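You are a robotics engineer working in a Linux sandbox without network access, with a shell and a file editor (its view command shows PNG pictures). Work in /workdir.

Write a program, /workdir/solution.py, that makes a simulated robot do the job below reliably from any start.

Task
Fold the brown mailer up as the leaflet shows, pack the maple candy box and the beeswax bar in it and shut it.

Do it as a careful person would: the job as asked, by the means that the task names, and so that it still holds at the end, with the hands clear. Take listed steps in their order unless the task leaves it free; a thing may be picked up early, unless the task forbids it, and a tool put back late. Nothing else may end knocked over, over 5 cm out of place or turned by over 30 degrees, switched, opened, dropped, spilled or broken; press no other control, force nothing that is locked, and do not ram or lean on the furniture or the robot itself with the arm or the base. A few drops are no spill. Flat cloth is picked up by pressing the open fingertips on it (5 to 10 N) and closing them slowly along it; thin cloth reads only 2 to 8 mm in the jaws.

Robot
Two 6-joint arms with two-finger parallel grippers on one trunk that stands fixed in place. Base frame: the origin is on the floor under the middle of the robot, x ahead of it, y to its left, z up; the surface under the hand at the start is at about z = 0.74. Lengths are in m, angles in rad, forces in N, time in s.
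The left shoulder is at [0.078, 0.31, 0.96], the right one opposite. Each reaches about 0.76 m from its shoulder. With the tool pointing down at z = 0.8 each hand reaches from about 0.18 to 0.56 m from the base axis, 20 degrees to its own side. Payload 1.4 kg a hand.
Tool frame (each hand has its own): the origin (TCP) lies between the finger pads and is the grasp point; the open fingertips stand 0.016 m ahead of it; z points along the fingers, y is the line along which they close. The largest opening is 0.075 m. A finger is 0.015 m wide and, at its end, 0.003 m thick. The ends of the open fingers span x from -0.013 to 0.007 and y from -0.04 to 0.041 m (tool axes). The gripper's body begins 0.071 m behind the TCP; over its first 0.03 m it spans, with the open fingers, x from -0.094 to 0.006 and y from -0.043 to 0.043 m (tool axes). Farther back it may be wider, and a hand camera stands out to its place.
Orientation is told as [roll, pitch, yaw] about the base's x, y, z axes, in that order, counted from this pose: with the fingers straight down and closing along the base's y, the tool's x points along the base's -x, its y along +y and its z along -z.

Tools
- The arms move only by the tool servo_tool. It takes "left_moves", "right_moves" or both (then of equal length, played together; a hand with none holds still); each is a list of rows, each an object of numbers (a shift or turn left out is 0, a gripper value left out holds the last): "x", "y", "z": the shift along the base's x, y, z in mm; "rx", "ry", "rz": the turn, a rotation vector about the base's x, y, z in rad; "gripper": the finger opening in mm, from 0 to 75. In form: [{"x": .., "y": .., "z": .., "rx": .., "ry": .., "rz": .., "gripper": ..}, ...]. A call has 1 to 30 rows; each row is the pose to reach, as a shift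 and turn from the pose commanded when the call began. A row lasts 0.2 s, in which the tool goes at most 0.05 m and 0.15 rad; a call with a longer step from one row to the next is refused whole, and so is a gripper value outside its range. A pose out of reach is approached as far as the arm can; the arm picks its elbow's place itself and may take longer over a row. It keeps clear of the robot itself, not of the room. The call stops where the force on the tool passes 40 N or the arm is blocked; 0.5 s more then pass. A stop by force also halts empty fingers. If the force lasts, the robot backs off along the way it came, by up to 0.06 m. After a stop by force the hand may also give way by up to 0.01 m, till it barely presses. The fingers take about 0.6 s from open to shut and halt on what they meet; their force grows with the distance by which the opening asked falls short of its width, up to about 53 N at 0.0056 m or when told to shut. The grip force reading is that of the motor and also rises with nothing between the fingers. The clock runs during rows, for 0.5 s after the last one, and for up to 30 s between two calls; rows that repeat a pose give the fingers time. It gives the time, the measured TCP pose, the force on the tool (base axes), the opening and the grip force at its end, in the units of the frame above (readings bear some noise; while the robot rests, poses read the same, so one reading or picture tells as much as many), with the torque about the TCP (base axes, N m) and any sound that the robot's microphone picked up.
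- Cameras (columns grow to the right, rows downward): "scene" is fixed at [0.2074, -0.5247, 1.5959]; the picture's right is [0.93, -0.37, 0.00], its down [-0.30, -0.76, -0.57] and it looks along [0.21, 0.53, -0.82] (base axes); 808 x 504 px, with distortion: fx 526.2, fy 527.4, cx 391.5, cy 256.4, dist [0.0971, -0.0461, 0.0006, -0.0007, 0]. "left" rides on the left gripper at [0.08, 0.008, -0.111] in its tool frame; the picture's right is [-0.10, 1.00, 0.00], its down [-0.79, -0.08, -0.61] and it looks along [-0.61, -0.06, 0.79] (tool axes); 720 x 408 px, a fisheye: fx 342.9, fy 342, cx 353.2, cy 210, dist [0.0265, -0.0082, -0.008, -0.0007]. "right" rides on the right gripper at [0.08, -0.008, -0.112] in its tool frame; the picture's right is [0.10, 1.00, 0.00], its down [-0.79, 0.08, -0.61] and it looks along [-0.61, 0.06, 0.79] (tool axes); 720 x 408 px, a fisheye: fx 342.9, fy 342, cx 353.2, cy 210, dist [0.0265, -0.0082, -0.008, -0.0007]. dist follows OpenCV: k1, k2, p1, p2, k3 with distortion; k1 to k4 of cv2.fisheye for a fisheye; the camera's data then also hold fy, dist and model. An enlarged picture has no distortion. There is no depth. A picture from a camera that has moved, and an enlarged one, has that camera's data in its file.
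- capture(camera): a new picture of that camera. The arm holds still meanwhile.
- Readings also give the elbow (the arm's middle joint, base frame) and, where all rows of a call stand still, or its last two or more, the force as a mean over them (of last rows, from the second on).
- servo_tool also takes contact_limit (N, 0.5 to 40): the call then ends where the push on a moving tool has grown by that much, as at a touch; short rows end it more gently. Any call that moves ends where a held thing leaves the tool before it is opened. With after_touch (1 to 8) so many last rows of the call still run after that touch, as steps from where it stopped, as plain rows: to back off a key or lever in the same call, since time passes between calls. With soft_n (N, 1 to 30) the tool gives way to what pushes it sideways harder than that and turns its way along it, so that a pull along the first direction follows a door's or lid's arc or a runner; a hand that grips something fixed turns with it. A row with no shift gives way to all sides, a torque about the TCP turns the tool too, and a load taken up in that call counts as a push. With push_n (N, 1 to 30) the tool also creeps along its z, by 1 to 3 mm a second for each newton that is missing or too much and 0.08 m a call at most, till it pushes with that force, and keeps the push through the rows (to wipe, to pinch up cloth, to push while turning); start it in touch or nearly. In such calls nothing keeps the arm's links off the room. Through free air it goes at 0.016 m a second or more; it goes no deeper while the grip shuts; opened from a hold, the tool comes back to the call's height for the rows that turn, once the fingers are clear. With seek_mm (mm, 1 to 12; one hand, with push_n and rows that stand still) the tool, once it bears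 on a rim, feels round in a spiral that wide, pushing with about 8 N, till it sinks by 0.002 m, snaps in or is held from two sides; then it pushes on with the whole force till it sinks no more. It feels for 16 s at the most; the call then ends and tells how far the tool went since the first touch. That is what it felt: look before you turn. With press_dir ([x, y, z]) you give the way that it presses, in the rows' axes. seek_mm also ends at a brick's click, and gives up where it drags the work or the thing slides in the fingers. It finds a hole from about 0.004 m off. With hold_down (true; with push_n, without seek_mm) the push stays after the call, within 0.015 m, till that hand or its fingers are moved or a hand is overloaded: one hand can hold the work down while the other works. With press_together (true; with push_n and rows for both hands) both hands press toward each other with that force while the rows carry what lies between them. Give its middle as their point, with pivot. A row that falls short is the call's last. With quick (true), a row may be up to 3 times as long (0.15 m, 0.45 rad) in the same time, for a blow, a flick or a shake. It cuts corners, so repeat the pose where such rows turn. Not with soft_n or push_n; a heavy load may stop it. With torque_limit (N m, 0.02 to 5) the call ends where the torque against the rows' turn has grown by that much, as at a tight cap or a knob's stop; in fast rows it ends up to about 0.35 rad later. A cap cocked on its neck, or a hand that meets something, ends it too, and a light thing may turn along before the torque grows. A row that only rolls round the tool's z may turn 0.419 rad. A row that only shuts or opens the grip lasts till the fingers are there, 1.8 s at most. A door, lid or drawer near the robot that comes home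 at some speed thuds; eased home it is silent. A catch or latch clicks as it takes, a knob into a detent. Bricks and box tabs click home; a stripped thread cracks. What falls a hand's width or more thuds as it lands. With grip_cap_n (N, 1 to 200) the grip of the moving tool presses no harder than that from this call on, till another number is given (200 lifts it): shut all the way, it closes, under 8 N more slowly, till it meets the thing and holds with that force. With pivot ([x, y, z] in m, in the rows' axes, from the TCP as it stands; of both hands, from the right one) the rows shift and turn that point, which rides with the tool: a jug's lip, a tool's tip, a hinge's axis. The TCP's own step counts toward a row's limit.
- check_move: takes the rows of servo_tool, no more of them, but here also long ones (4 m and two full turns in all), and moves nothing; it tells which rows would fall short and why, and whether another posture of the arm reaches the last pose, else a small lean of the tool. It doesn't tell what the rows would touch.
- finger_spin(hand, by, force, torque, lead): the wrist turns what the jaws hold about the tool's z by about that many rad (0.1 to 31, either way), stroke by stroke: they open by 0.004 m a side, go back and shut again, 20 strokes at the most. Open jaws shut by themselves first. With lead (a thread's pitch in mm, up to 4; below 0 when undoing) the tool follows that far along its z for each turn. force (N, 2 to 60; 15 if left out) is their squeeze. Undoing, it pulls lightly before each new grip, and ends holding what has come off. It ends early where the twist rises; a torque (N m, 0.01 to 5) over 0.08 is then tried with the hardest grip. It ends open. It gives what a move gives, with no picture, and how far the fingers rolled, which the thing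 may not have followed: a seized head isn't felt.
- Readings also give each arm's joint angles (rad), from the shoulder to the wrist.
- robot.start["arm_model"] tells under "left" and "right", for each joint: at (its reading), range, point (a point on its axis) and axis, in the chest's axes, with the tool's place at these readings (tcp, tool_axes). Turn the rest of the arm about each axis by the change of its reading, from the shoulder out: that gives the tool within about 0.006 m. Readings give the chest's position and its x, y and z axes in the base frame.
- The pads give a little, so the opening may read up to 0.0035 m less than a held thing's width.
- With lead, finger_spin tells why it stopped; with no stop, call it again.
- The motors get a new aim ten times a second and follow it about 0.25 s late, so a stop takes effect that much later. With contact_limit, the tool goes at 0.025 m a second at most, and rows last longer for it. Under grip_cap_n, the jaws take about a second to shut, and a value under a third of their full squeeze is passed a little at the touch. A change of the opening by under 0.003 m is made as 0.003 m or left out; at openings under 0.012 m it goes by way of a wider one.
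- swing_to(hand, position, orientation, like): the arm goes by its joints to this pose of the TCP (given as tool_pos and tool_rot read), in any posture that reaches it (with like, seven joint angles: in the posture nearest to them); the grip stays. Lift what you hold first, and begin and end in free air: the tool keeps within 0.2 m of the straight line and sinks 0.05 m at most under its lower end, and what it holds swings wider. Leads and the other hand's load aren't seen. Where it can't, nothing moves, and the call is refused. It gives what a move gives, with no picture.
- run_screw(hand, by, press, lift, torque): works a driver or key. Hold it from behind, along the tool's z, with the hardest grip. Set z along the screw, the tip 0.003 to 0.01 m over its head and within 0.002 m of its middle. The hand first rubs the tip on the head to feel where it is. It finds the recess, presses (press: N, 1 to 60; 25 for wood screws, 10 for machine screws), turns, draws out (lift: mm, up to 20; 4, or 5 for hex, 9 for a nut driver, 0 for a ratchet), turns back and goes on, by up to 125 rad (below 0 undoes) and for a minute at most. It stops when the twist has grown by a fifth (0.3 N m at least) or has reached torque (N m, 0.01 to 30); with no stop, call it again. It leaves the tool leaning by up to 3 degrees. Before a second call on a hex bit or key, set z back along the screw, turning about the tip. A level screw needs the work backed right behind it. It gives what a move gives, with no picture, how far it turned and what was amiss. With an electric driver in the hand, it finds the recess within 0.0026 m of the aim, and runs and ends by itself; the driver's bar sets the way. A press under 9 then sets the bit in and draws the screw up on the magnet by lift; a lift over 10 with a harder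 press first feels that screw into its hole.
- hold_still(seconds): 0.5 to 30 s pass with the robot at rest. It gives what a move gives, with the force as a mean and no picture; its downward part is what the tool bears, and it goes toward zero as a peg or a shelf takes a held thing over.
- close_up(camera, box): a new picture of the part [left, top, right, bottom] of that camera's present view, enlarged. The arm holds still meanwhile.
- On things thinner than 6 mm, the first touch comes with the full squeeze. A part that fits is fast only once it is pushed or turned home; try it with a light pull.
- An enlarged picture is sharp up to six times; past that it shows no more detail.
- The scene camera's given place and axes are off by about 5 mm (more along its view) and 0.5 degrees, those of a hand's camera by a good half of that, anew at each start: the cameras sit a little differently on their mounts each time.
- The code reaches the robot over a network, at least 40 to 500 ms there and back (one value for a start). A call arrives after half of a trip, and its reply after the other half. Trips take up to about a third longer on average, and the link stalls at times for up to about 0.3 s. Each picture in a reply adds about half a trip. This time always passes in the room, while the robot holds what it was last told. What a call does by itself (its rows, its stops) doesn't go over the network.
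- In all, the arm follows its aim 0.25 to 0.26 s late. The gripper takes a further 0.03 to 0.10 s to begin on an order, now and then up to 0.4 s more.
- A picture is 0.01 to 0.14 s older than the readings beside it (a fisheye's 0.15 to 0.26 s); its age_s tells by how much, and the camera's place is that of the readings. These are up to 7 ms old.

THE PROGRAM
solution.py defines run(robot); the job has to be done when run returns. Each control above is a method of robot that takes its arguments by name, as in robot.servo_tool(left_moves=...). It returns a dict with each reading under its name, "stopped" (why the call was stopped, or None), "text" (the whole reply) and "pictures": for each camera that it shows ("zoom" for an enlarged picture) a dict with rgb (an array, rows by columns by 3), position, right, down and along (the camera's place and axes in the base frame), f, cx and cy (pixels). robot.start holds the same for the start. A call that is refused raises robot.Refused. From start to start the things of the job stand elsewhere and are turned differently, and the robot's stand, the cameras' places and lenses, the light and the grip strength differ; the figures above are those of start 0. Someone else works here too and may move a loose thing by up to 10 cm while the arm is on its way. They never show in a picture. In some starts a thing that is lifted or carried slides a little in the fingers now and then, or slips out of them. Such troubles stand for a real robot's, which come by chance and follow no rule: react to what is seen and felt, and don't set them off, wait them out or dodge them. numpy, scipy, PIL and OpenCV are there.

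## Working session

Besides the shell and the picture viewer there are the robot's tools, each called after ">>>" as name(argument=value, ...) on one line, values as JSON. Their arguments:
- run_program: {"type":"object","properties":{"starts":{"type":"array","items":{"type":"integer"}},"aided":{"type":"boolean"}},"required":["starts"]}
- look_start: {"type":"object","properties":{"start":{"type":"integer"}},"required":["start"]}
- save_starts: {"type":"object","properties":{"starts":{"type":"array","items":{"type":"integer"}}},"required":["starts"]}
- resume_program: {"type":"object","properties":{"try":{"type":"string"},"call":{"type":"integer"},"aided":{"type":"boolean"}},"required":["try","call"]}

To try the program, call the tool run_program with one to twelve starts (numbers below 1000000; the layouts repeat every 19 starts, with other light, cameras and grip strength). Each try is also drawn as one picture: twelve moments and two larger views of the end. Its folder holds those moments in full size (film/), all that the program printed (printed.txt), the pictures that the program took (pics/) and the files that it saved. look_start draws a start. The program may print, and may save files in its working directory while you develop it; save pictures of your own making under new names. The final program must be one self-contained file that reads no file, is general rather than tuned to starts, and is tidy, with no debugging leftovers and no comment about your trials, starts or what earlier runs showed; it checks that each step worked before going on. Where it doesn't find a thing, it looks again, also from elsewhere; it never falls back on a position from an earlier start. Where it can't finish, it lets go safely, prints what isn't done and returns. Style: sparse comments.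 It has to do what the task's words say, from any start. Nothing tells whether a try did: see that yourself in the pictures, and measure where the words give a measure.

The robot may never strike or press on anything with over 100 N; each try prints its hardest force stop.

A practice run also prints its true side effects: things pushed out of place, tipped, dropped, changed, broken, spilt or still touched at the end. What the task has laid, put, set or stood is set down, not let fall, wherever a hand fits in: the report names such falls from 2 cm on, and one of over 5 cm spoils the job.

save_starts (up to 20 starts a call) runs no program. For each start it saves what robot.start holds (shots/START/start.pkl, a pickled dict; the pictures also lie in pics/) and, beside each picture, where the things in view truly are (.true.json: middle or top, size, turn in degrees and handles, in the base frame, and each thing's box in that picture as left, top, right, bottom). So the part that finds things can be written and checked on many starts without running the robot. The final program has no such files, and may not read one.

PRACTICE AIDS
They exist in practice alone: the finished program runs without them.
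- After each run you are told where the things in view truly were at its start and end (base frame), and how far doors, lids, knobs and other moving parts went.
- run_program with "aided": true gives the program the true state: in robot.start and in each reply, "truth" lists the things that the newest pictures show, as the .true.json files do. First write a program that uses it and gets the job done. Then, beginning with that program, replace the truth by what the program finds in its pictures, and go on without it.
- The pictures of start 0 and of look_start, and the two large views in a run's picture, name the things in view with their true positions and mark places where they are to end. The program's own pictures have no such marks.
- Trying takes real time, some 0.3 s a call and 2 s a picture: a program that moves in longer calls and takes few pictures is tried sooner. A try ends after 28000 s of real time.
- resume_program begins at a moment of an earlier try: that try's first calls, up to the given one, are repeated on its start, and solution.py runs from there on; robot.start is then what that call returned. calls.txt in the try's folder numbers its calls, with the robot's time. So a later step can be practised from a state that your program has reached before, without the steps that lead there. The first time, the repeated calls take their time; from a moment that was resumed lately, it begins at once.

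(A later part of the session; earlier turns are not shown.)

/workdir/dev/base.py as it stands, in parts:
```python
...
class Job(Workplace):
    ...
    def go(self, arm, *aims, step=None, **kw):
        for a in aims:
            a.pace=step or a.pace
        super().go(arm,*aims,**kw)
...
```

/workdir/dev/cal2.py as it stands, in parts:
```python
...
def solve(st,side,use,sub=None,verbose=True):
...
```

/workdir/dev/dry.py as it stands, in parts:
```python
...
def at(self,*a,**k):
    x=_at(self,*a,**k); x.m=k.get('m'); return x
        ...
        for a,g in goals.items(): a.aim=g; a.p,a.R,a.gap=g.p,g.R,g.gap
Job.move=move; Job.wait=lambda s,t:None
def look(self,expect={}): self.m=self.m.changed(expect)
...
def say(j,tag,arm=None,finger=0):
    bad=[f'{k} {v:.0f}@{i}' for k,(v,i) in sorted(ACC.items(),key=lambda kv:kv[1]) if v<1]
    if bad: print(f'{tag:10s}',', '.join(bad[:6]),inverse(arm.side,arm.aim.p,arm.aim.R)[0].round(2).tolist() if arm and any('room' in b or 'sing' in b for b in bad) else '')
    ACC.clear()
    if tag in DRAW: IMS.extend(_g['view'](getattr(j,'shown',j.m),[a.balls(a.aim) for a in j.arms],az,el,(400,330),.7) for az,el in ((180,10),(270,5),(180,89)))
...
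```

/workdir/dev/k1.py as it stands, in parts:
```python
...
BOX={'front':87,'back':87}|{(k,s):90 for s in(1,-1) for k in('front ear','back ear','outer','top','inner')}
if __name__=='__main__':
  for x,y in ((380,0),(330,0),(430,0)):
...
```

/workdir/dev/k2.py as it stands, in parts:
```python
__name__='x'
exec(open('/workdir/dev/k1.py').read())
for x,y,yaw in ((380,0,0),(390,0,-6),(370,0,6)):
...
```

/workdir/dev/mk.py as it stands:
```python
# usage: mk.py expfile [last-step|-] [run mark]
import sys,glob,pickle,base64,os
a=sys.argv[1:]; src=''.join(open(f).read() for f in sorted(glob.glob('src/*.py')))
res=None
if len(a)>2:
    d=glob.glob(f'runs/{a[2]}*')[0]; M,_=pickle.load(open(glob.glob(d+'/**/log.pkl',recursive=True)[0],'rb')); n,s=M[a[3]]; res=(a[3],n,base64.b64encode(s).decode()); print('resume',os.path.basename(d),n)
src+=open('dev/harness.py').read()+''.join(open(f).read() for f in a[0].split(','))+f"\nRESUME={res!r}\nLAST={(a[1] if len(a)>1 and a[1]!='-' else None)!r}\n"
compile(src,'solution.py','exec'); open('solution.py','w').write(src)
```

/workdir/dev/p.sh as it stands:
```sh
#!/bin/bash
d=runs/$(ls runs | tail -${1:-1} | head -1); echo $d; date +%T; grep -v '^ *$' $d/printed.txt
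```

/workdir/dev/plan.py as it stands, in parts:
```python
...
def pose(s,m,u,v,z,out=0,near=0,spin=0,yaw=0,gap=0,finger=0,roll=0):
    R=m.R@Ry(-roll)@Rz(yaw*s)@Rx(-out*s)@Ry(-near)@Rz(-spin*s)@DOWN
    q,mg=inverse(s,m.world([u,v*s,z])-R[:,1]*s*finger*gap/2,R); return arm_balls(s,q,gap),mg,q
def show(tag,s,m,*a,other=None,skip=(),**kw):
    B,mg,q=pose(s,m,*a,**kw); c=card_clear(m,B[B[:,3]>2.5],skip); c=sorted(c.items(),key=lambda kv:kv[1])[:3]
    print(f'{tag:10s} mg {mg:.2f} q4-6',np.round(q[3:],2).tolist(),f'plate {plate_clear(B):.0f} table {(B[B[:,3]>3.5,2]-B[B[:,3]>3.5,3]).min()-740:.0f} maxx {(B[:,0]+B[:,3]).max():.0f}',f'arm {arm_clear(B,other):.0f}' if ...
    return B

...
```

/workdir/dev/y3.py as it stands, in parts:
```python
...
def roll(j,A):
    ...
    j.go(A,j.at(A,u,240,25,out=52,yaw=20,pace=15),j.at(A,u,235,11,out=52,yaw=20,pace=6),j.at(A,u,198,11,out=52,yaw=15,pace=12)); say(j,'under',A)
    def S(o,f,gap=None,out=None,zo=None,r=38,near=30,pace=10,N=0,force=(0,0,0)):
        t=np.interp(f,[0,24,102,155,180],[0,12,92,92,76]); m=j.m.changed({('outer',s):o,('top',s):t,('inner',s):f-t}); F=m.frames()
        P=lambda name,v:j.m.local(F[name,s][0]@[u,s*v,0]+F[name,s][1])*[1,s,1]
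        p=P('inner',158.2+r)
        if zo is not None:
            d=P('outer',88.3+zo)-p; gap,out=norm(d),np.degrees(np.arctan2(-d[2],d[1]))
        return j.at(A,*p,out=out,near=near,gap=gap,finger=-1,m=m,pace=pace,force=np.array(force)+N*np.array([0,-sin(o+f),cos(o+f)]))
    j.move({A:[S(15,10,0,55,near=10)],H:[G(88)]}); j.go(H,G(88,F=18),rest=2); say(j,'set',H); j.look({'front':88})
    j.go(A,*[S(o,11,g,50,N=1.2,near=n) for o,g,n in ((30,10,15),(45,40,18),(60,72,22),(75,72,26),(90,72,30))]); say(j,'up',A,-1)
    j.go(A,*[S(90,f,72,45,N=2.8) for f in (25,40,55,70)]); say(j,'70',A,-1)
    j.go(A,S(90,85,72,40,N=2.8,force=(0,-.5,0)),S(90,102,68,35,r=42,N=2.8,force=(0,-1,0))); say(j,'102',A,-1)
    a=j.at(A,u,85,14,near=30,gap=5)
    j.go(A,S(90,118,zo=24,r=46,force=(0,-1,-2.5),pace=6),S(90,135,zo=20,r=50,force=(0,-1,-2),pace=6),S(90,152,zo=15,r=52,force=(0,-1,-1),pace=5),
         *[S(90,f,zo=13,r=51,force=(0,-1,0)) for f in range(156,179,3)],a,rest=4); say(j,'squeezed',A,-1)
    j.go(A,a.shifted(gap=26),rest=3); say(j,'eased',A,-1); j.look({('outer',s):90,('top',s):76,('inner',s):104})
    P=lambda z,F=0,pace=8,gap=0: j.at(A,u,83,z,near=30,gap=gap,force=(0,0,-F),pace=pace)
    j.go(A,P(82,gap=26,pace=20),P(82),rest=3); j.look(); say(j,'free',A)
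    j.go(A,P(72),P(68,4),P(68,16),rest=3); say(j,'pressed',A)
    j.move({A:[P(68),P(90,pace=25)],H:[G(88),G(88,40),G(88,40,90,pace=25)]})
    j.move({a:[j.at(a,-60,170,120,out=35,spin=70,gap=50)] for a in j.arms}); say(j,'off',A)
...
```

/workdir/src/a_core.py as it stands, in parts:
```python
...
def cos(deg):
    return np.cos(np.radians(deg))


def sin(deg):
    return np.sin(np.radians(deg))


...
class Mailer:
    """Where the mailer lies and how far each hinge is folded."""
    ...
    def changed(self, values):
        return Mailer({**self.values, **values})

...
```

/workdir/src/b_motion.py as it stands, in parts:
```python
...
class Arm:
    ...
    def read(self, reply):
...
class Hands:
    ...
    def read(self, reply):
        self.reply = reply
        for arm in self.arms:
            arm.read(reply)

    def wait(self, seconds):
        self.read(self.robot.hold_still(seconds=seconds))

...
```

```bash
cd /workdir && cat dev/plan.py | head -90; ls runs/066_start4 runs/066_start4/*
```

```text
import sys,pickle,glob
exec(open('/workdir/src/a_core.py').read())
np.set_printoptions(precision=1, suppress=True, linewidth=200)
DT={}
for n,(_,_,_,o) in PANELS.items():
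    im=np.ones((1000,1000),np.uint8); cv2.fillPoly(im,[np.round(o[:,::-1]+500).astype(np.int32)],0); DT[n]=cv2.distanceTransform(im,cv2.DIST_L2,5)
def card_clear(m,B,skip=()):
    out={}
    for n,(R,t) in m.frames().items():
        if n in skip: continue
        L=(B[:,:3]-t)@R; d=map_coordinates(DT[n],[L[:,0]+500,L[:,1]+500],order=1,mode='nearest')
        out[n]=(np.hypot(d,L[:,2]-1.4)-B[:,3]).min()-1.4
    return out
def plate_clear(B):
    B=B[:-12]; return (np.hypot(np.maximum(B[:,0]-180,0),np.maximum(np.abs(B[:,2]-868)-25,0))-B[:,3]).min()
def arm_clear(A,B): return (norm(A[:,None,:3]-B[None,:,:3])-A[:,None,3]-B[None,:,3]).min()
def balls(side,m,p,R,gap=0,finger=0):
    R=m.R@R@DOWN; q,mg=inverse(side,m.world(p)-R[:,1]*finger*gap/2,R); return arm_balls(side,q,gap),mg,q
def rep(tag,side,m,p,R,gap=0,finger=0,other=None,skip=()):
    B,mg,q=balls(side,m,p,R,gap,finger); c=card_clear(m,B[B[:,3]>2.5],skip); c=sorted(c.items(),key=lambda kv:kv[1])[:3]
    print(f'{tag:12s} margin {mg:.2f} q',np.round(q,2).tolist(),f'plate {plate_clear(B):.0f} table {(B[B[:,3]>2.5,2]-B[B[:,3]>2.5,3]).min()-740:.0f} maxx {(B[:,0]+B[:,3]).max():.0f}',f'arm {arm_clear(B,other):.0f}' if other is not None else '',[(k,round(v)) for k,v in c])
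    return B
def view(m,Bs,az=200,el=35,size=(520,420),scale=.8):
    d=np.array([cos(el)*cos(az),cos(el)*sin(az),sin(el)]); r=np.cross(UP,d); r/=norm(r); u=np.cross(d,r); c=m.origin+[0,0,80]
    pr=lambda P:np.c_[(P-c)@r*scale+size[0]/2,-(P-c)@u*scale+size[1]/2]
    im=np.full((size[1],size[0],3),(200,170,140),np.uint8); items=[]
    P=np.array([[180,-420,893],[180,420,893],[180,420,843],[180,-420,843.]]); cv2.polylines(im,[pr(P).astype(np.int32)],True,(0,0,0),1)
    for n,(R,t) in m.frames().items():
        P=np.c_[PANELS[n][3],np.full(len(PANELS[n][3]),1.4)]@R.T+t; items.append((P.mean(0)@d-(1000 if P[:,2].max()<745 else 0),'p',P,.6+.4*abs(R[:,2]@[.3,.4,.86])))
    for k,B in enumerate(Bs):
        for b in B: items.append((b[:3]@d,'b',b,k))
    for _,kind,P,s in sorted(items,key=lambda i:i[0]):
        if kind=='p': cv2.fillPoly(im,[pr(P).astype(np.int32)],np.array([110,170,220])*s); cv2.polylines(im,[pr(P).astype(np.int32)],True,(0,40,80),1,cv2.LINE_AA)
        else:
            x=tuple(pr(P[None,:3])[0].astype(int).tolist()); cv2.circle(im,x,int(P[3]*scale+.5),[(90,90,90),(90,130,90)][s%2],-1); cv2.circle(im,x,int(P[3]*scale+.5),(0,0,0),1,cv2.LINE_AA)
    return im
def sheet(ims,n=3):
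    ims=ims+[ims[0]*0]*(-len(ims)%n); cv2.imwrite('/workdir/dev/a.png',np.vstack([np.hstack(ims[i:i+n]) for i in range(0,len(ims),n)]))
def pose(s,m,u,v,z,out=0,near=0,spin=0,yaw=0,gap=0,finger=0,roll=0):
    R=m.R@Ry(-roll)@Rz(yaw*s)@Rx(-out*s)@Ry(-near)@Rz(-spin*s)@DOWN
    q,mg=inverse(s,m.world([u,v*s,z])-R[:,1]*s*finger*gap/2,R); return arm_balls(s,q,gap),mg,q
def show(tag,s,m,*a,other=None,skip=(),**kw):
    B,mg,q=pose(s,m,*a,**kw); c=card_clear(m,B[B[:,3]>2.5],skip); c=sorted(c.items(),key=lambda kv:kv[1])[:3]
    print(f'{tag:10s} mg {mg:.2f} q4-6',np.round(q[3:],2).tolist(),f'plate {plate_clear(B):.0f} table {(B[B[:,3]>3.5,2]-B[B[:,3]>3.5,3]).min()-740:.0f} maxx {(B[:,0]+B[:,3]).max():.0f}',f'arm {arm_clear(B,other):.0f}' if other is not None else '',' '.join(f'{k if isinstance(k,str) else k[0]+"RL"[k[1]>0]}:{v:.0f}' for k,v in c))
    return B

from scipy.optimize import minimize
def parts(s,m,u,v,z,other=None,skip=(),small=3.5,**kw):
    B,mg,q=pose(s,m,u,v,z,**kw); big=B[B[:,3]>small]
    c=card_clear(m,big,skip); k=min(c,key=c.get)
    d={'mg':mg*100-10,'plate':(plate_clear(B)-20)/2,'table':(big[:,2]-big[:,3]).min()-740,(k if isinstance(k,str) else k[0]+'RL'[k[1]>0]):c[k]}
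    hb=B[B[:,3]>10.5]; d['body']=min(min(card_clear(m,hb,skip).values()),(hb[:,2]-hb[:,3]).min()-740)-8
    if other is not None: d['arm']=(arm_clear(B,other)-20)/2
    return d
def best(tag,s,m,u,v,z,x0=None,n=150,cap=15,box=((0,90),(-90,40),(-80,130)),**kw):
    rng=np.random.default_rng(0)
    def f(x):
        d=np.minimum(np.array(list(parts(s,m,u,v,z,out=x[0],yaw=x[1],spin=x[2],**kw).values())),cap+10)
        return 3*np.log(np.exp(-d/3).sum())+(0 if x0 is None else .001*((x-x0)**2).sum())
    X=[np.array(x0,float)] if x0 is not None else []
    X+=[np.array([rng.uniform(*b) for b in box]) for _ in range(n)]
    x=min(X,key=f); x=minimize(f,x,method='Nelder-Mead',options=dict(initial_simplex=x+np.r_[np.zeros((1,3)),np.eye(3)*10],maxfev=120)).x
    d=parts(s,m,u,v,z,out=x[0],yaw=x[1],spin=x[2],**kw)
    print(f'{tag:8s} ({u:.0f},{v:.0f},{z:.0f}) out {x[0]:.0f} yaw {x[1]:.0f} spin {x[2]:.0f} |',' '.join(f'{k}:{v:.0f}' for k,v in sorted(d.items(),key=lambda kv:kv[1])[:4]))
    return x
def chk(tag,s,m,u,v,z,**kw):
    d=parts(s,m,u,v,z,**kw); print(f'{tag:8s} ({u:.0f},{v:.0f},{z:.0f})',' '.join(f'{k}:{v:.0f}' for k,v in sorted(d.items(),key=lambda kv:kv[1])[:4]))
    return pose(s,m,u,v,z,**{k:v for k,v in kw.items() if k not in('other','skip','small')})[0]

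_Z=np.arange(-2,-66,-3.5); _bk=np.interp(-_Z,[3,12,24,38,54,66],[-5,-13,-24,-36,-56,-70]); _r=np.interp(-_Z,[3,12,24,38,54,66],[2,3,4,7,10,13])
FING=np.array([(x,r,z,r) for z,b,r in zip(_Z,_bk,_r) for x in np.linspace(b+r,6.5-r,int((6.5-b)/r/1.3)+2)])
def dense(s,q,gap,finger,free=14):
    p,R=forward(s,q)[:2]; out=[]
    for f in (-1,1):
        F=FING[FING[:,2]<-free] if finger in (0,f*s) else FING
        out.append(np.c_[p+np.c_[F[:,0],f*(F[:,1]+gap/2),F[:,2]]@R.T,F[:,3]])
    return np.r_[out[0],out[1],arm_balls(s,q,gap)[40:]]
def parts(s,m,u,v,z,other=None,skip=(),free=14,**kw):
    B,mg,q=pose(s,m,u,v,z,**kw); big=dense(s,q,kw.get('gap',0),kw.get('finger',0),free); hb=B[40:]
    c=card_clear(m,big,skip); k=min(c,key=c.get)
    d={'mg':mg*100-10,'plate':(plate_clear(B)-20)/2,'table':(big[:,2]-big[:,3]).min()-740,(k if isinstance(k,str) else k[0]+'RL'[k[1]>0]):c[k]}
    c=card_clear(m,hb); k=min(c,key=c.get); d['body/'+(k if isinstance(k,str) else k[0]+'RL'[k[1]>0])]=c[k]-8; d['body/table']=(hb[:,2]-hb[:,3]).min()-748
    if other is not None: d['arm']=(arm_clear(B,other)-20)/2
    return d
def chk(tag,s,m,u,v,z,**kw):
    d=parts(s,m,u,v,z,**kw); print(f'{tag:8s} ({u:.0f},{v:.0f},{z:.0f})',' '.join(f'{k}:{v:.0f}' for k,v in sorted(d.items(),key=lambda kv:kv[1])[:4]))
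    return pose(s,m,u,v,z,**{k:v for k,v in kw.items() if k not in('other','skip','free')})[0]
def comp(s,m,*a,**kw):
    B,mg,q=pose(s,m,*a,**kw); p,R,P,A=forward(s,q); J=(m.R.T@np.cross(A,p-P).T)*np.array([[1],[s],[1]]); return J@np.diag(1/np.array([80,80,80,10,10,10.]))@J.T/1000
runs/066_start4/calls.txt
runs/066_start4/film.png
runs/066_start4/log.pkl
runs/066_start4/printed.txt
runs/066_start4/solution.py

runs/066_start4:
calls.txt
film
film.png
log.pkl
printed.txt
solution.py

runs/066_start4/film:
00_307s.png
01_326s.png
02_326s.png
03_345s.png
04_367s.png
05_391s.png
06_391s.png
07_414s.png
08_439s.png
09_462s.png
10_462s.png
11_473s.png
```

```bash
cd /workdir && python3 - <<'E'
s=open('dev/y3.py').read()
s=s.replace("""pace=10,N=0,force=(0,0,0)):
        t=np.interp(f,[0,24,102,155,180],[0,12,92,92,76]);""","""pace=10,N=0,force=(0,0,0),T=None):
        t=f-14 if T else np.interp(f,[0,24,102,155,180],[0,12,92,92,76]);""")
s=s.replace("""        if zo is not None:
""","""        if T:
            d=[p-P('outer',v) for v in (88.3,151.3)]; force=(0,*np.linalg.solve([[-x[2],x[1]] for x in d],T))
        if zo is not None:
""")
s=s.replace("""    j.go(A,*[S(90,f,72,45,N=2.8) for f in (25,40,55,70)]); say(j,'70',A,-1)
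    j.go(A,S(90,85,72,40,N=2.8,force=(0,-.5,0)),S(90,102,68,35,r=42,N=2.8,force=(0,-1,0))); say(j,'102',A,-1)
""","""    j.go(A,*[S(90,f,72,45,N=2.8) for f in (25,40,55)]); say(j,'55',A,-1)
    for o,f in ((84,70),(74,85),(62,98),(48,110),(35,119),(22,128)):
        j.go(A,S(o,f,72,np.interp(o,[22,90],[22,45]),T=(130*(o-45)/45,130),near=np.interp(o,[22,90],[20,30]))); say(j,f'{o} {f}',A,-1)
    j.wait(6); say(j,'held',A,-1)
    for o,f,Tt in ((40,112,70),(60,100,50),(75,95,40),(90,95,40)):
        j.go(A,S(o,f,zo=np.interp(o,[40,90],[50,35]),T=(30+100*(o-40)/50,Tt))); say(j,f'{o} {f}',A,-1)
""").replace("S(90,118,zo=24,r=46,force=(0,-1,-2.5),pace=6)","S(90,118,zo=28,r=46,force=(0,-2,-2),pace=6)")
open('dev/y3.py','w').write(s)
E
python3 dev/mk.py dev/base.py,dev/x1.py,dev/y2.py,dev/y3.py - 068 backL; python3 dev/dry.py | head -24
```

```text
resume 068_start4 136
-- rollLTraceback (most recent call last):
  File "/workdir/dev/dry.py", line 40, in <module>
    print('--',f.__name__); f(job); say(job,'end')
                            ~^^^^^
  File "<string>", line 844, in rollL
  File "<string>", line 807, in roll
  File "<string>", line 326, in settle
  File "<string>", line 319, in read
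  File "<string>", line 244, in read
KeyError: 'left_tool_rot'
```

```bash
cd /workdir && sed -i 's/Job.move=move; /Job.move=move; Job.settle=lambda s,a:None; /' dev/dry.py; python3 dev/mk.py dev/base.py,dev/x1.py,dev/y2.py,dev/y3.py rollL 068 backL; python3 dev/dry.py | head -24
```

```text
resume 068_start4 136
-- rollL
pinch      r:front -1@2 
lifted     r:front -7@0 
set        l:Li -4@0, r:front 0@0 
up         l:Li -3@0 
squeezed   l:Lfe -3@11, l:Li 0@10, l:Lt 0@10, l:Lo 1@9 
off        r:front -1@0 
```

>>> resume_program(try="068_start4", call=136, aided=true)

```text
start 4: the program ran to its end; ended at 393 s after 28 calls; force stops 0; side effects: none; picture: runs/069_start4/film.png
truly, at the start (base frame, m): brown mailer middle [0.419, 0.02, 0.741], turned -72.0 degrees; maple candy box middle [0.542, 0.26, 0.749], turned -105.0 degrees; brown mailer inside top [0.423, 0.021, 0.743], turned -72.0 degrees; beeswax bar middle [0.485, -0.336, 0.748], turned 107.0 degrees; brown mailer right front ear middle [0.372, -0.109, 0.741], turned to -0.0 degrees (shut 90.0, open 0.0); brown mailer front wall middle [0.338, -0.006, 0.741], turned to 0.0 degrees (shut 90.0, open 0.0); brown mailer right outer wall middle [0.455, -0.094, 0.741], turned to -0.0 degrees (shut 90.0, open 0.0); brown mailer right wall top middle [0.466, -0.128, 0.741], turned to 0.0 degrees (shut 90.0, open 0.0); brown mailer right inner wall middle [0.476, -0.16, 0.741], turned to 0.0 degrees (shut 90.0, open 0.0); brown mailer left front ear middle [0.306, 0.098, 0.741], turned to -0.0 degrees (shut 90.0, open 0.0); brown mailer right back ear middle [0.532, -0.058, 0.741], turned to 0.0 degrees (shut 90.0, open 0.0); brown mailer back wall middle [0.5, 0.046, 0.741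], turned to -0.0 degrees (shut 90.0, open 0.0); brown mailer left outer wall middle [0.382, 0.134, 0.741], turned to -0.0 degrees (shut 90.0, open 0.0); brown mailer left inner wall middle [0.361, 0.2, 0.741], turned to 0.0 degrees (shut 90.0, open 0.0); brown mailer left wall top middle [0.372, 0.167, 0.741], turned to 0.0 degrees (shut 90.0, open 0.0); brown mailer right lid wing middle [0.611, -0.024, 0.741], turned to 0.0 degrees (shut 90.0, open 0.0)
truly, at the end (base frame, m): brown mailer middle [0.397, -0.089, 0.741], turned -91.0 degrees; maple candy box middle [0.542, 0.26, 0.749], turned -105.0 degrees; brown mailer inside top [0.401, -0.089, 0.743], turned -91.0 degrees; beeswax bar middle [0.485, -0.336, 0.748], turned 107.0 degrees; brown mailer right front ear middle [0.362, -0.176, 0.773], turned to 84.9 degrees (shut 90.0, open 0.0); brown mailer left inner wall middle [0.399, 0.046, 0.828], turned to 1.5 degrees (shut 90.0, open 0.0); brown mailer left wall top middle [0.399, 0.039, 0.794], turned to 26.2 degrees (shut 90.0, open 0.0); brown mailer front wall middle [0.34, -0.088, 0.773], turned to 85.3 degrees (shut 90.0, open 0.0); brown mailer right lid wing middle [0.464, -0.19, 0.856], turned to 9.3 degrees (shut 90.0, open 0.0); brown mailer right back ear middle [0.431, -0.18, 0.775], turned to 78.5 degrees (shut 90.0, open 0.0); brown mailer right outer wall middle [0.394, -0.209, 0.742], turned to 0.2 degrees (shut 90.0, open 0.0); brown mailer right wall top middle [0.394, -0.244, 0.742], turned to 0.5 degrees (shut 90.0, open 0.0); brown mailer right inner wall middle [0.393, -0.278, 0.742], turned to 0.4 degrees (shut 90.0, open 0.0); brown mailer left outer wall middle [0.399, 0.019, 0.766], turned to 51.1 degrees (shut 90.0, open 0.0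); brown mailer left lid wing middle [0.471, 0.01, 0.856], turned to 1.1 degrees (shut 90.0, open 0.0); brown mailer left front ear middle [0.365, -0.002, 0.773], turned to 85.5 degrees (shut 90.0, open 0.0)
truly, parts that move: brown mailer right front ear turns from 90 (shut) to 0 (open) degrees: -0 at the start, -0 to 85 on the way, 84.9 at the end; brown mailer front wall turns from 90 (shut) to 0 (open) degrees: 0 at the start, 0 to 88.4 on the way, 85.3 at the end; brown mailer right outer wall turns from 90 (shut) to 0 (open) degrees: -0 at the start, -0.9 to 5 on the way, 0.2 at the end; brown mailer right wall top turns from 90 (shut) to 0 (open) degrees: 0 at the start, -0.3 to 1.1 on the way, 0.5 at the end; brown mailer right inner wall turns from 90 (shut) to 0 (open) degrees: 0 at the start, 0 to 0.4 on the way, 0.4 at the end; brown mailer left front ear turns from 90 (shut) to 0 (open) degrees: -0 at the start, -0 to 113.5 on the way, 85.5 at the end; brown mailer right back ear turns from 90 (shut) to 0 (open) degrees: 0 at the start, 0 to 78.7 on the way, 78.5 at the end; brown mailer back wall turns from 90 (shut) to 0 (open) degrees: -0 at the start, -0 to 84.2 on the way, 79.8 at the end
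```

```bash
cd /workdir && dev/p.sh | grep -v tight
```

```text
runs/069_start4
12:40:10
141   346s pinch      r [-64.7  44.1  31.6] e[-1.9 -0.9 -1.6] F[-0.2 -0.1  1.2] g2 | 381,1,1,-2d,t0 front=74 back=84 lid=3? Lfe=86 Lbe=80? Rfe=85 Rbe=79 Rw=9
142   347s lifted     r [-53.5  55.6  36.6] e[ 1.7  6.1 -2.8] F[ 1.1 -0.   1.1] g2 | 385,-8,8,-3d,t5 front=87 back=83 Lo=17? Ro=5
143   350s under      l [ -7.7 198.9   9.1] e[ 0.3  0.9 -1.9] F[-1.7 -0.6 -0.5] g0 | 384,-7,8,-3d,t5 Lo=-0
145   353s set        r [-54.9  46.2  32.5] e[ 0.3  1.2 -1.9] F[ 0.2  3.6 19.4] g2 | 383,-2,1,-3d,t0 Lo=14 Lt=8 Li=7 Ro=1
146   356s up         l [-12.8  79.8 108.7] e[-4.4 -2.1 -0.4] F[ 1.7  0.6 -0.8] g72 | 383,-2,1,-3d,t0 back=80 Lfe=90 Lbe=90 Lo=90
147   358s 55         l [-12.3  50.1  93.3] e[-4.3 -3.5  0.4] F[-1.5  2.4  2.5] g72 | 383,-2,0,-3d,t0 Lt=45 Li=13
148   359s 84 70      l [-10.9  54.2  86.2] e[-3.2 -2.  -0.6] F[-0.7  0.1  3.2] g72 | 383,-2,0,-3d,t0 Lt=52
149   360s 74 85      l [-10.3  61.7  82.8] e[-2.4 -3.4  1.5] F[-0.6 -0.4  1.2] g72 | 383,-2,0,-3d,t0 Lt=54 Li=10
150   361s 62 98      l [-7.5 74.9 78.9] e[ 0.5 -2.2  3.1] F[ 0.7 -0.6  1.7] g72 | 383,-2,0,-3d,t0 Lt=48 Li=7
151   362s 48 110     l [-6.4 89.2 71.1] e[ 1.4 -1.   2.8] F[-0.9 -0.2  3.3] g72 | 383,-2,0,-3d,t0 Lt=31 Li=2
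152   363s 35 119     l [-8.6 97.9 63.6] e[-0.7 -3.4  2.9] F[-2.8  0.4  5.3] g72 | 383,-2,0,-3d,t0 Lbe=88 Lo=84 Lt=26
153   364s 22 128     l [-8.8 99.2 63. ] e[ -0.4 -11.2  10.6] F[-2.5  2.7  9.1] g72 | 383,-2,0,-3d,t0 Lo=82
154   371s held       l [-8.7 99.4 62.8] e[ -0.3 -10.9  10.4] F[-3.7  2.   8.6] g72 | 383,-2,0,-3d,t0 
155   372s 40 112     l [ -9.7 101.   62.5] e[-1.9  2.7 -3. ] F[0.4 0.1 3.8] g44 | 383,-2,0,-3d,t0 Lfe=89
156   373s 60 100     l [-10.7  91.   64.7] e[-3.6 12.2 -8.5] F[-2.3  6.   0.8] g47 | 383,-2,0,-3d,t0 Lfe=92 Lbe=90 Lo=90
157   374s 75 95      l [-1.1 84.7 64.9] e[ 5.5 24.4 -7. ] F[-4.1 12.2  4.3] g51 | 388,-8,0,-6d,t0 Lfe=111 Lbe=94
158   376s 90 95      l [ 9.5 72.9 65.8] e[15.9 30.2  3.8] F[-3.3 14.2  8.9] g54 | 393,-20,0,-9d,t0 Lfe=114
159   381s squeezed   l [21.4 66.2 64.6] e[ 29.4 -16.3  50.5] F[-12.1   6.   25.6] g5 | 399,-29,0,-12d,t0 Lfe=97 Lbe=91 Lt=30
160   382s eased      l [20.9 66.4 62.7] e[28.9 -5.9 48.8] F[-12.    7.6  26.5] g25 | 399,-29,0,-12d,t0 Lfe=98 Lt=32
161   385s free       l [ 1.1 86.8 91.8] e[3.8 5.2 9.8] F[-1.6  1.2 -0.9] g0 | 397,-27,1,-10d,t0 Lfe=89 Lbe=88 Lo=83
162   388s pressed    l [-4.3 82.8 70.8] e[ 3.7 -0.2  2.8] F[-2.7 -0.4 21.5] g0 | 397,-27,0,-10d,t0 Lbe=90 Lo=90 Lt=50
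164   393s off        l [-54.9 171.1 120.4] e[5.1 1.1 0.4] F[-2.  -0.8 -1.7] g50 | 397,-89,0,-1d,t0 front=85 Lfe=86? Lbe=81? Lo=51 Lt=26
164   393s MARK rollL | 397,-89,0,-1d,t0 front=85 back=80? lid=2 Lfe=86? Lbe=81? Lo=51 Lt=26 Rfe=85 Rbe=78 Rw=9
real 117
```

```bash
cd /workdir && python3 - <<'E'
s=open('dev/y3.py').read()
i=s.index("    j.go(A,*[S(o,11,g,50"); k=s.index("    a=j.at(A,u,85,14")
s=s[:i]+"""    j.go(A,*[S(o,11,0,n,N=1.2,near=15) for o,n in ((30,55),(45,55),(60,55),(75,55),(88,55))]); say(j,'up',A,-1)
    j.go(A,*[S(88,f,0,60,N=2.8,near=15) for f in (25,40,55,70)]); say(j,'70',A,-1)
    Q=lambda z,F,out=76: j.at(A,u,46,z,out=out,yaw=18,force=(0,0,-F),pace=8)
    j.go(A,Q(72,3)); say(j,'flat',A)
    for F in (8,14,20,26):
        j.go(A,Q(70,F,76+F*.1),rest=2); say(j,f'F {F}',A)
    j.wait(6); say(j,'held',A,-1); j.robot.capture(camera=A.name)
    j.go(A,Q(70,2),S(90,60,0,60,near=15),S(90,45,0,50),S(90,45,72,50)); say(j,'open',A,-1)
    j.go(A,S(90,60,zo=45,r=30),S(90,85,zo=35,r=38,N=1.5,force=(0,-.5,0)),S(90,102,zo=30,r=42,N=2.8,force=(0,-1,0))); say(j,'102',A,-1)
"""+s[k:]
open('dev/y3.py','w').write(s)
E
python3 dev/mk.py dev/base.py,dev/x1.py,dev/y2.py,dev/y3.py rollL 068 backL; python3 dev/dry.py | head -24
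```

```text
resume 068_start4 136
-- rollL
pinch      r:front -1@2 
lifted     r:front -7@0 
set        l:Li -4@0, r:front 0@0 
up         l:Li -5@0 
70         l:body/Lw -6@3 
flat       l:body/Lw -6@0 
F 8        l:body/Lw -4@0 
F 14       l:body/Lw -4@0 
F 20       l:body/Lw -3@0 
F 26       l:body/Lw -3@0, l:room -3@0 [-0.23, 0.89, 2.38, -1.31, 2.6, -1.23]
open       l:body/Lw -6@1, l:room 1@0 [-0.29, 0.4, 2.55, -0.67, 2.12, -0.75]
squeezed   l:Lfe -3@11, l:Li 0@10, l:Lt 0@10, l:Lo 1@9 
off        r:front -1@0 
```

>>> resume_program(try="068_start4", call=136, aided=true)

```text
start 4: the program ran to its end; ended at 397 s after 26 calls; force stops 0; side effects: none; picture: runs/070_start4/film.png
truly, at the start (base frame, m): brown mailer middle [0.419, 0.02, 0.741], turned -72.0 degrees; maple candy box middle [0.542, 0.26, 0.749], turned -105.0 degrees; brown mailer inside top [0.423, 0.021, 0.743], turned -72.0 degrees; beeswax bar middle [0.485, -0.336, 0.748], turned 107.0 degrees; brown mailer right front ear middle [0.372, -0.109, 0.741], turned to -0.0 degrees (shut 90.0, open 0.0); brown mailer front wall middle [0.338, -0.006, 0.741], turned to 0.0 degrees (shut 90.0, open 0.0); brown mailer right outer wall middle [0.455, -0.094, 0.741], turned to -0.0 degrees (shut 90.0, open 0.0); brown mailer right wall top middle [0.466, -0.128, 0.741], turned to 0.0 degrees (shut 90.0, open 0.0); brown mailer right inner wall middle [0.476, -0.16, 0.741], turned to 0.0 degrees (shut 90.0, open 0.0); brown mailer left front ear middle [0.306, 0.098, 0.741], turned to -0.0 degrees (shut 90.0, open 0.0); brown mailer right back ear middle [0.532, -0.058, 0.741], turned to 0.0 degrees (shut 90.0, open 0.0); brown mailer back wall middle [0.5,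 0.046, 0.741], turned to -0.0 degrees (shut 90.0, open 0.0); brown mailer left outer wall middle [0.382, 0.134, 0.741], turned to -0.0 degrees (shut 90.0, open 0.0); brown mailer left inner wall middle [0.361, 0.2, 0.741], turned to 0.0 degrees (shut 90.0, open 0.0); brown mailer left wall top middle [0.372, 0.167, 0.741], turned to 0.0 degrees (shut 90.0, open 0.0); brown mailer right lid wing middle [0.611, -0.024, 0.741], turned to 0.0 degrees (shut 90.0, open 0.0)
truly, at the end (base frame, m): brown mailer middle [0.385, -0.003, 0.741], turned -93.0 degrees; maple candy box middle [0.542, 0.26, 0.749], turned -105.0 degrees; beeswax bar middle [0.485, -0.336, 0.748], turned 107.0 degrees; brown mailer left inner wall middle [0.393, 0.158, 0.799], turned to 11.1 degrees (shut 90.0, open 0.0); brown mailer left wall top middle [0.393, 0.146, 0.767], turned to 39.0 degrees (shut 90.0, open 0.0); brown mailer right front ear middle [0.348, -0.088, 0.773], turned to 85.0 degrees (shut 90.0, open 0.0); brown mailer left front ear middle [0.357, 0.085, 0.773], turned to 85.6 degrees (shut 90.0, open 0.0); brown mailer right inner wall middle [0.376, -0.192, 0.743], turned to 0.4 degrees (shut 90.0, open 0.0); brown mailer right wall top middle [0.377, -0.158, 0.742], turned to 0.5 degrees (shut 90.0, open 0.0); brown mailer left outer wall middle [0.391, 0.115, 0.753], turned to 20.6 degrees (shut 90.0, open 0.0); brown mailer right lid wing middle [0.452, -0.106, 0.856], turned to 9.3 degrees (shut 90.0, open 0.0); brown mailer right outer wall middle [0.379, -0.123, 0.742], turned to 0.5 degrees (shut 90.0, open 0.0); brown mailer left lid wing middle [0.466, 0.093, 0.855], turned to 0.8 degrees (shut 90.0, open 0.0); brown mailer right back ear middle [0.418, -0.094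, 0.776], turned to 78.6 degrees (shut 90.0, open 0.0); brown mailer left back ear middle [0.427, 0.084, 0.776], turned to 80.6 degrees (shut 90.0, open 0.0); brown mailer front wall middle [0.329, 0.0, 0.773], turned to 85.4 degrees (shut 90.0, open 0.0)
truly, parts that move: brown mailer right front ear turns from 90 (shut) to 0 (open) degrees: -0 at the start, -0 to 85 on the way, 85 at the end; brown mailer front wall turns from 90 (shut) to 0 (open) degrees: 0 at the start, 0 to 88.4 on the way, 85.4 at the end; brown mailer right outer wall turns from 90 (shut) to 0 (open) degrees: -0 at the start, -0 to 5.1 on the way, 0.5 at the end; brown mailer right wall top turns from 90 (shut) to 0 (open) degrees: 0 at the start, 0 to 0.5 on the way, 0.5 at the end; brown mailer right inner wall turns from 90 (shut) to 0 (open) degrees: 0 at the start, 0 to 0.4 on the way, 0.4 at the end; brown mailer left front ear turns from 90 (shut) to 0 (open) degrees: -0 at the start, -0 to 90.1 on the way, 85.6 at the end; brown mailer right back ear turns from 90 (shut) to 0 (open) degrees: 0 at the start, 0 to 78.6 on the way, 78.6 at the end; brown mailer back wall turns from 90 (shut) to 0 (open) degrees: -0 at the start, -0 to 84.3 on the way, 78.6 at the end
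```

```bash
cd /workdir && dev/p.sh | grep -v tight
```

```text
runs/070_start4
12:43:41
141   346s pinch      r [-63.9  44.5  32.2] e[-1.1 -0.5 -1. ] F[-0.2 -0.4  1.2] g2 | 382,1,1,-2d,t0 front=74 back=84 lid=3? Lfe=86 Lbe=80? Rfe=85 Rbe=79 Rw=9
142   347s lifted     r [-51.7  55.   37.3] e[ 3.5  5.5 -2.1] F[ 1.4 -0.3  0.6] g2 | 387,-7,8,-3d,t5 front=87 back=83 Lo=18? Ro=5
143   350s under      l [ -8.6 198.5   8.1] e[-0.6  0.5 -2.9] F[-1.6 -1.  -0.6] g0 | 387,-7,8,-3d,t5 Lo=-0
145   354s set        r [-54.   45.9  33. ] e[ 1.2  0.9 -1.4] F[-0.1  2.4 20.3] g2 | 384,-1,1,-3d,t0 Lo=14 Lt=8 Li=8 Ro=1
146   357s up         l [ -8.9  85.1 111. ] e[-0.9 -0.4  2. ] F[ 1.4  0.8 -1.2] g0 | 384,-1,1,-3d,t0 back=81 Lfe=89 Lbe=89 Lo=87
147   360s 70         l [-12.2  53.7  78.8] e[-4.2  3.8 -4.9] F[-0.8  3.5  2.9] g0 | 384,-1,0,-3d,t0 Lo=90 Lt=61 Li=12
148   361s flat       l [-10.8  48.8  68.4] e[-2.8  2.8 -3.6] F[0.1 1.5 4.2] g0 | 384,-1,0,-3d,t0 Lbe=90 Lt=63 Li=30
149   362s F 8        l [-9.7 49.  69.4] e[-1.7  3.  -0.6] F[-1.8  2.7 11.1] g0 | 384,-1,0,-3d,t0 Li=27
150   364s F 14       l [-9.8 48.2 69.7] e[-1.8  2.2 -0.3] F[ 1.   0.9 15.7] g0 | 384,-1,0,-3d,t0 Lt=67 Li=24
151   365s F 20       l [-10.   49.3  68.5] e[-2.   3.3 -1.5] F[-0.4  0.8 24.4] g0 | 384,-1,0,-3d,t0 Lt=72 Li=19
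152   366s F 26       l [-13.3  48.1  64.3] e[-5.3  2.1 -5.7] F[ 2.6 -1.7 27.3] g0 | 384,-1,0,-3d,t0 back=82 Lt=77 Li=14
153   373s held       l [-13.3  48.1  64.2] e[-5.3  2.1 -5.8] F[ 1.1  0.1 26.8] g0 | 384,-1,0,-3d,t0 Lt=80
155   377s open       l [-9.  58.6 96.9] e[-1.3 -0.2 -1. ] F[ 0.1 -0.4  1. ] g72 | 384,-1,1,-3d,t0 back=79 Lfe=86 Lbe=81 Lo=11 Lt=39 Li=11
156   379s 102        l [-21.6  46.9  43.2] e[-14.1   6.8 -12.6] F[-2.4  0.1  1.5] g55 | 384,-1,1,-3d,t0 Lo=20
157   384s squeezed   l [-7.1 83.5 14.2] e[0.9 1.2 0.3] F[-1.2  0.9  0.9] g6 | 384,-1,1,-3d,t0 
158   385s eased      l [-7.2 72.9 14.1] e[0.9 1.1 0.3] F[-1.   1.8  0.8] g26 | 384,-1,1,-3d,t0 
159   388s free       l [-6.7 83.3 84.9] e[1.3 0.3 2.9] F[ 0.5  0.4 -1.4] g0 | 384,-1,1,-3d,t0 
160   391s pressed    l [-63.4 116.5  24.7] e[-55.4  33.5 -43.3] F[-0.6 -0.   0.5] g0 | 384,-1,1,-3d,t0 lid=1?
162   396s off        l [-58.8 171.3 118.6] e[ 1.2  1.3 -1.4] F[-1.7 -0.5  0.1] g50 | 385,-3,0,-3d,t0 front=85?
162   396s MARK rollL | 385,-3,0,-3d,t0 front=85? back=78? Lfe=86 Lbe=81 Lo=21 Lt=39 Li=11 Rfe=85 Rbe=79 Rw=9
real 146
```

```bash
cd /workdir && python3 - <<'E'
s=open('dev/y3.py').read()
i=s.index("    j.go(A,*[S(o,11,0,n"); k=s.index("    a=j.at(A,u,85,14")
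s=s[:i]+"""    j.go(A,*[S(o,11,g,50,N=1.2,near=n) for o,g,n in ((30,10,15),(45,40,18),(60,72,22),(75,72,26),(90,72,30))]); say(j,'up',A,-1)
    def K(f,r,N,mu,**kw): return S(90,f,72,40,r=r,N=N,force=N*mu*np.array([0,-sin(f),cos(f)]),pace=6,**kw)
    j.go(A,*[K(f,r,140/(r+7),-.4) for f,r in ((25,35),(40,28),(55,20),(70,13))]); say(j,'70',A,-1)
    for f,N in ((80,8),(90,10),(100,12),(104,14)):
        j.go(A,K(f,11,N,0),rest=1); say(j,f'f {f}',A,-1)
    j.wait(6); say(j,'held',A,-1)
    j.go(A,K(90,12,4,.3),K(80,14,2.5,.6),K(80,38,2,.6)); say(j,'slid',A,-1)
    j.go(A,S(90,102,68,35,r=42,N=2.8,force=(0,-1,0))); say(j,'102',A,-1)
"""+s[k:]
s=s.replace("j.go(A,P(72),P(68,4)","assert j.m['outer',s]>85\n    j.go(A,P(72),P(68,4)")
open('dev/y3.py','w').write(s)
E
python3 dev/mk.py dev/base.py,dev/x1.py,dev/y2.py,dev/y3.py - 068 backL
```

```text
resume 068_start4 136
```

>>> resume_program(try="068_start4", call=136, aided=true)

```text
start 4: the program ran to its end; ended at 384 s after 22 calls; force stops 0; side effects: gift box front is still touched; gift box left inner is still touched; picture: runs/071_start4/film.png
truly, at the start (base frame, m): brown mailer middle [0.419, 0.02, 0.741], turned -72.0 degrees; maple candy box middle [0.542, 0.26, 0.749], turned -105.0 degrees; brown mailer inside top [0.423, 0.021, 0.743], turned -72.0 degrees; beeswax bar middle [0.485, -0.336, 0.748], turned 107.0 degrees; brown mailer right front ear middle [0.372, -0.109, 0.741], turned to -0.0 degrees (shut 90.0, open 0.0); brown mailer front wall middle [0.338, -0.006, 0.741], turned to 0.0 degrees (shut 90.0, open 0.0); brown mailer right outer wall middle [0.455, -0.094, 0.741], turned to -0.0 degrees (shut 90.0, open 0.0); brown mailer right wall top middle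 [0.466, -0.128, 0.741], turned to 0.0 degrees (shut 90.0, open 0.0); brown mailer right inner wall middle [0.476, -0.16, 0.741], turned to 0.0 degrees (shut 90.0, open 0.0); brown mailer left front ear middle [0.306, 0.098, 0.741], turned to -0.0 degrees (shut 90.0, open 0.0); brown mailer right back ear middle [0.532, -0.058, 0.741], turned to 0.0 degrees (shut 90.0, open 0.0); brown mailer back wall middle [0.5, 0.046, 0.741], turned to -0.0 degrees (shut 90.0, open 0.0); brown mailer left outer wall middle [0.382, 0.134, 0.741], turned to -0.0 degrees (shut 90.0, open 0.0); brown mailer left inner wall middle [0.361, 0.2, 0.741], turned to 0.0 degrees (shut 90.0, open 0.0); brown mailer left wall top middle [0.372, 0.167, 0.741], turned to 0.0 degrees (shut 90.0, open 0.0); brown mailer right lid wing middle [0.611, -0.024, 0.741], turned to 0.0 degrees (shut 90.0, open 0.0)
truly, at the end (base frame, m): brown mailer middle [0.388, -0.004, 0.742], turned -94.0 degrees; maple candy box middle [0.542, 0.26, 0.749], turned -105.0 degrees; beeswax bar middle [0.485, -0.336, 0.748], turned 107.0 degrees; brown mailer left inner wall middle [0.395, 0.093, 0.811], turned to 66.4 degrees (shut 90.0, open 0.0); brown mailer right front ear middle [0.35, -0.088, 0.772], turned to 85.0 degrees (shut 90.0, open 0.0); brown mailer front wall middle [0.333, 0.0, 0.773], turned to 88.2 degrees (shut 90.0, open 0.0); brown mailer left wall top middle [0.397, 0.121, 0.796], turned to 36.7 degrees (shut 90.0, open 0.0); brown mailer left front ear middle [0.363, 0.085, 0.772], turned to 85.5 degrees (shut 90.0, open 0.0); brown mailer left outer wall middle [0.396, 0.103, 0.767], turned to 53.7 degrees (shut 90.0, open 0.0); brown mailer left back ear middle [0.427, 0.081, 0.774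], turned to 83.0 degrees (shut 90.0, open 0.0); brown mailer left lid wing middle [0.457, 0.091, 0.857], turned to 1.1 degrees (shut 90.0, open 0.0); brown mailer right back ear middle [0.414, -0.096, 0.774], turned to 78.6 degrees (shut 90.0, open 0.0); brown mailer right outer wall middle [0.379, -0.124, 0.742], turned to 0.6 degrees (shut 90.0, open 0.0); brown mailer lid middle [0.45, -0.009, 0.857], turned to 1.8 degrees (shut 90.0, open 0.0); brown mailer right wall top middle [0.376, -0.158, 0.742], turned to 0.5 degrees (shut 90.0, open 0.0); brown mailer back wall middle [0.444, -0.008, 0.773], turned to 84.8 degrees (shut 90.0, open 0.0)
truly, parts that move: brown mailer right front ear turns from 90 (shut) to 0 (open) degrees: -0 at the start, -0 to 85 on the way, 85 at the end; brown mailer front wall turns from 90 (shut) to 0 (open) degrees: 0 at the start, 0 to 88.4 on the way, 88.2 at the end; brown mailer right outer wall turns from 90 (shut) to 0 (open) degrees: -0 at the start, -0 to 5 on the way, 0.6 at the end; brown mailer right wall top turns from 90 (shut) to 0 (open) degrees: 0 at the start, 0 to 0.5 on the way, 0.5 at the end; brown mailer right inner wall turns from 90 (shut) to 0 (open) degrees: 0 at the start, 0 to 0.4 on the way, 0.4 at the end; brown mailer left front ear turns from 90 (shut) to 0 (open) degrees: -0 at the start, -0 to 90 on the way, 85.5 at the end; brown mailer right back ear turns from 90 (shut) to 0 (open) degrees: 0 at the start, 0 to 78.6 on the way, 78.6 at the end; brown mailer back wall turns from 90 (shut) to 0 (open) degrees: -0 at the start, -0 to 86.4 on the way, 84.8 at the end
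```

```bash
cd /workdir && dev/p.sh | grep -v tight
```

```text
runs/071_start4
12:47:39
141   346s pinch      r [-64.   44.6  31.7] e[-1.1 -0.4 -1.4] F[-0.7 -0.6  1. ] g2 | 382,1,1,-2d,t0 front=74 back=84 lid=3? Lfe=86 Lbe=80? Rfe=85 Rbe=79 Rw=9
142   347s lifted     r [-53.4  53.8  36.6] e[ 1.7  4.3 -2.8] F[ 0.5 -1.5  0.1] g2 | 385,-6,8,-2d,t5 front=87 back=83 Lo=17? Ro=5
143   350s under      l [ -6.5 199.1   9.3] e[ 1.5  1.1 -1.7] F[-1.3  0.6  1.5] g0 | 384,-6,8,-2d,t5 Lo=-0
145   353s set        r [-54.6  45.2  32.7] e[ 0.6  0.2 -1.7] F[-0.2  2.3 18.9] g2 | 384,-1,1,-3d,t0 Lo=14 Lt=8 Li=7 Ro=1
146   356s up         l [-11.7  79.9 109. ] e[-3.3 -2.  -0.1] F[ 0.9  1.5 -1. ] g72 | 384,-1,1,-3d,t0 back=80 Lfe=90 Lbe=90 Lo=90
147   359s 70         l [-14.7  66.2  72.9] e[-6.9 -4.8 -1.7] F[ 1.8 -1.4  6.5] g73 | 384,-1,0,-3d,t0 Lt=64 Li=17
148   360s f 80       l [-14.9  65.8  68.7] e[-7.  -5.7 -2.3] F[ 1.3 -2.2  5.9] g73 | 384,-1,0,-3d,t0 Lt=68 Li=26
149   361s f 90       l [-15.1  68.3  58.7] e[-7.9 -1.9 -8.5] F[ 1.5 -2.3  6.8] g73 | 384,-1,1,-3d,t0 back=82 Lo=88 Lt=86 Li=39
150   362s f 100      l [-15.4  71.3  53.7] e[ -8.6   1.6 -10.2] F[ 0.7 -3.   8.7] g73 | 384,-1,0,-3d,t0 Li=54
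151   363s f 104      l [-16.   70.9  52.8] e[ -9.2   1.2 -10.1] F[ 2.1 -4.6 11.6] g73 | 384,0,0,-3d,t0 
152   370s held       l [-16.1  70.9  52.4] e[ -9.3   1.2 -10.4] F[ 2.3 -4.8 11. ] g73 | 384,0,0,-3d,t0 Lt=90 Li=53
153   372s slid       l [-15.8  42.9  69.5] e[-8.  -1.6 -5.4] F[ 0.3  0.2 -0.2] g72 | 384,0,1,-3d,t0 Lfe=87 Lbe=86 Lo=70 Lt=72 Li=37
154   373s 102        l [-13.6  37.8  56.5] e[-5.5 -2.6 -0.8] F[-3.   0.8  4.5] g68 | 384,0,0,-3d,t0 back=85 Lbe=108 Lo=82 Lt=60 Li=52
156   379s squeezed   l [-5.9 78.1 17.4] e[ 2.3 -2.6  3.3] F[-2.3  1.1  2.8] g9 | 388,-4,0,-4d,t0 Lfe=90 Lbe=90 Lo=90 Lt=70 Li=110
157   381s eased      l [-6.5 69.4 16.9] e[ 1.9 -2.8  2.8] F[-1.5  1.1  1.3] g26 | 388,-4,0,-4d,t0 Lt=66 Li=105
158   384s free       l [-9.7 77.4 83.9] e[-1.7 -5.6  1.9] F[ 0.4  0.3 -1.1] g0 | 388,-4,1,-4d,t0 Lfe=86 Lbe=83 Lo=54 Lt=37 Li=66
Traceback (most recent call last):
  File "solution.py", line 637, in run
    f(job); mark(job,f.__name__)
    ~^^^^^
  File "solution.py", line 846, in rollL
    def rollL(j): roll(j,j.left)
                  ~~~~^^^^^^^^^^
  File "solution.py", line 842, in roll
    assert j.m['outer',s]>85
           ^^^^^^^^^^^^^^^^^
AssertionError
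158   384s failed     | 388,-4,1,-4d,t0 
real 146
```

```bash
cd /workdir && cat > dev/k3.py <<'E'
exec(open('/workdir/dev/k1.py').read().split("if __name__")[0])
for x in (385,410,430):
  M=Mailer(dict(x=x,y=0,yaw=0)|BOX|{'lid':2})
  H=pose(-1,M,-55,45,34,out=35,spin=90)[0]
  for near in (45,52):
    show(f'{x} {near}',1,M,30,85,8,near=near,gap=9,other=H)
    show(f'{x} {near} o35',1,M.changed({('inner',1):12}),15,40,57,near=near,out=35,gap=68,finger=-1,other=H)
E
python3 dev/k3.py; ls runs/071_start4/film; python3 - <<'E'
from PIL import Image
import glob
fs=sorted(glob.glob('/workdir/runs/071_start4/film/*'))
print(Image.open(fs[0]).size)
E
```

```text
385 45     mg 0.77 q4-6 [-0.36, 1.1, -0.53] plate 81 table 19 maxx 430 arm 53 topL:-10 innerL:-9 outerL:-9
385 45 o35 mg 0.46 q4-6 [-0.89, 1.57, -0.78] plate 58 table 24 maxx 415 arm 69 innerL:3 outerL:9 back earL:12
385 52     mg 0.68 q4-6 [-0.58, 1.01, -0.51] plate 86 table 7 maxx 416 arm 49 topL:-17 outerL:-14 innerL:-14
385 52 o35 mg 0.40 q4-6 [-1.1, 1.43, -0.81] plate 66 table 22 maxx 401 arm 69 innerL:2 topL:6 outerL:6
410 45     mg 0.85 q4-6 [-0.33, 1.13, -0.49] plate 102 table 19 maxx 455 arm 55 topL:-10 innerL:-9 outerL:-9
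410 45 o35 mg 0.55 q4-6 [-0.84, 1.6, -0.76] plate 79 table 24 maxx 440 arm 69 innerL:3 outerL:9 back earL:12
410 52     mg 0.76 q4-6 [-0.56, 1.05, -0.47] plate 110 table 7 maxx 441 arm 51 topL:-17 outerL:-14 innerL:-14
410 52 o35 mg 0.49 q4-6 [-1.04, 1.47, -0.78] plate 85 table 22 maxx 426 arm 69 innerL:2 topL:6 outerL:6
430 45     mg 0.93 q4-6 [-0.31, 1.15, -0.47] plate 119 table 19 maxx 475 arm 56 topL:-10 innerL:-9 outerL:-9
430 45 o35 mg 0.63 q4-6 [-0.79, 1.62, -0.74] plate 98 table 24 maxx 460 arm 69 innerL:3 outerL:9 back earL:12
430 52     mg 0.83 q4-6 [-0.54, 1.07, -0.44] plate 126 table 7 maxx 461 arm 53 topL:-17 outerL:-14 innerL:-14
430 52 o35 mg 0.55 q4-6 [-0.99, 1.5, -0.77] plate 102 table 22 maxx 446 arm 69 innerL:2 topL:6 outerL:6
00_331s.png
01_331s.png
02_350s.png
03_350s.png
04_350s.png
05_350s.png
06_370s.png
07_370s.png
08_370s.png
09_370s.png
10_384s.png
11_384s.png
(640, 400)
```

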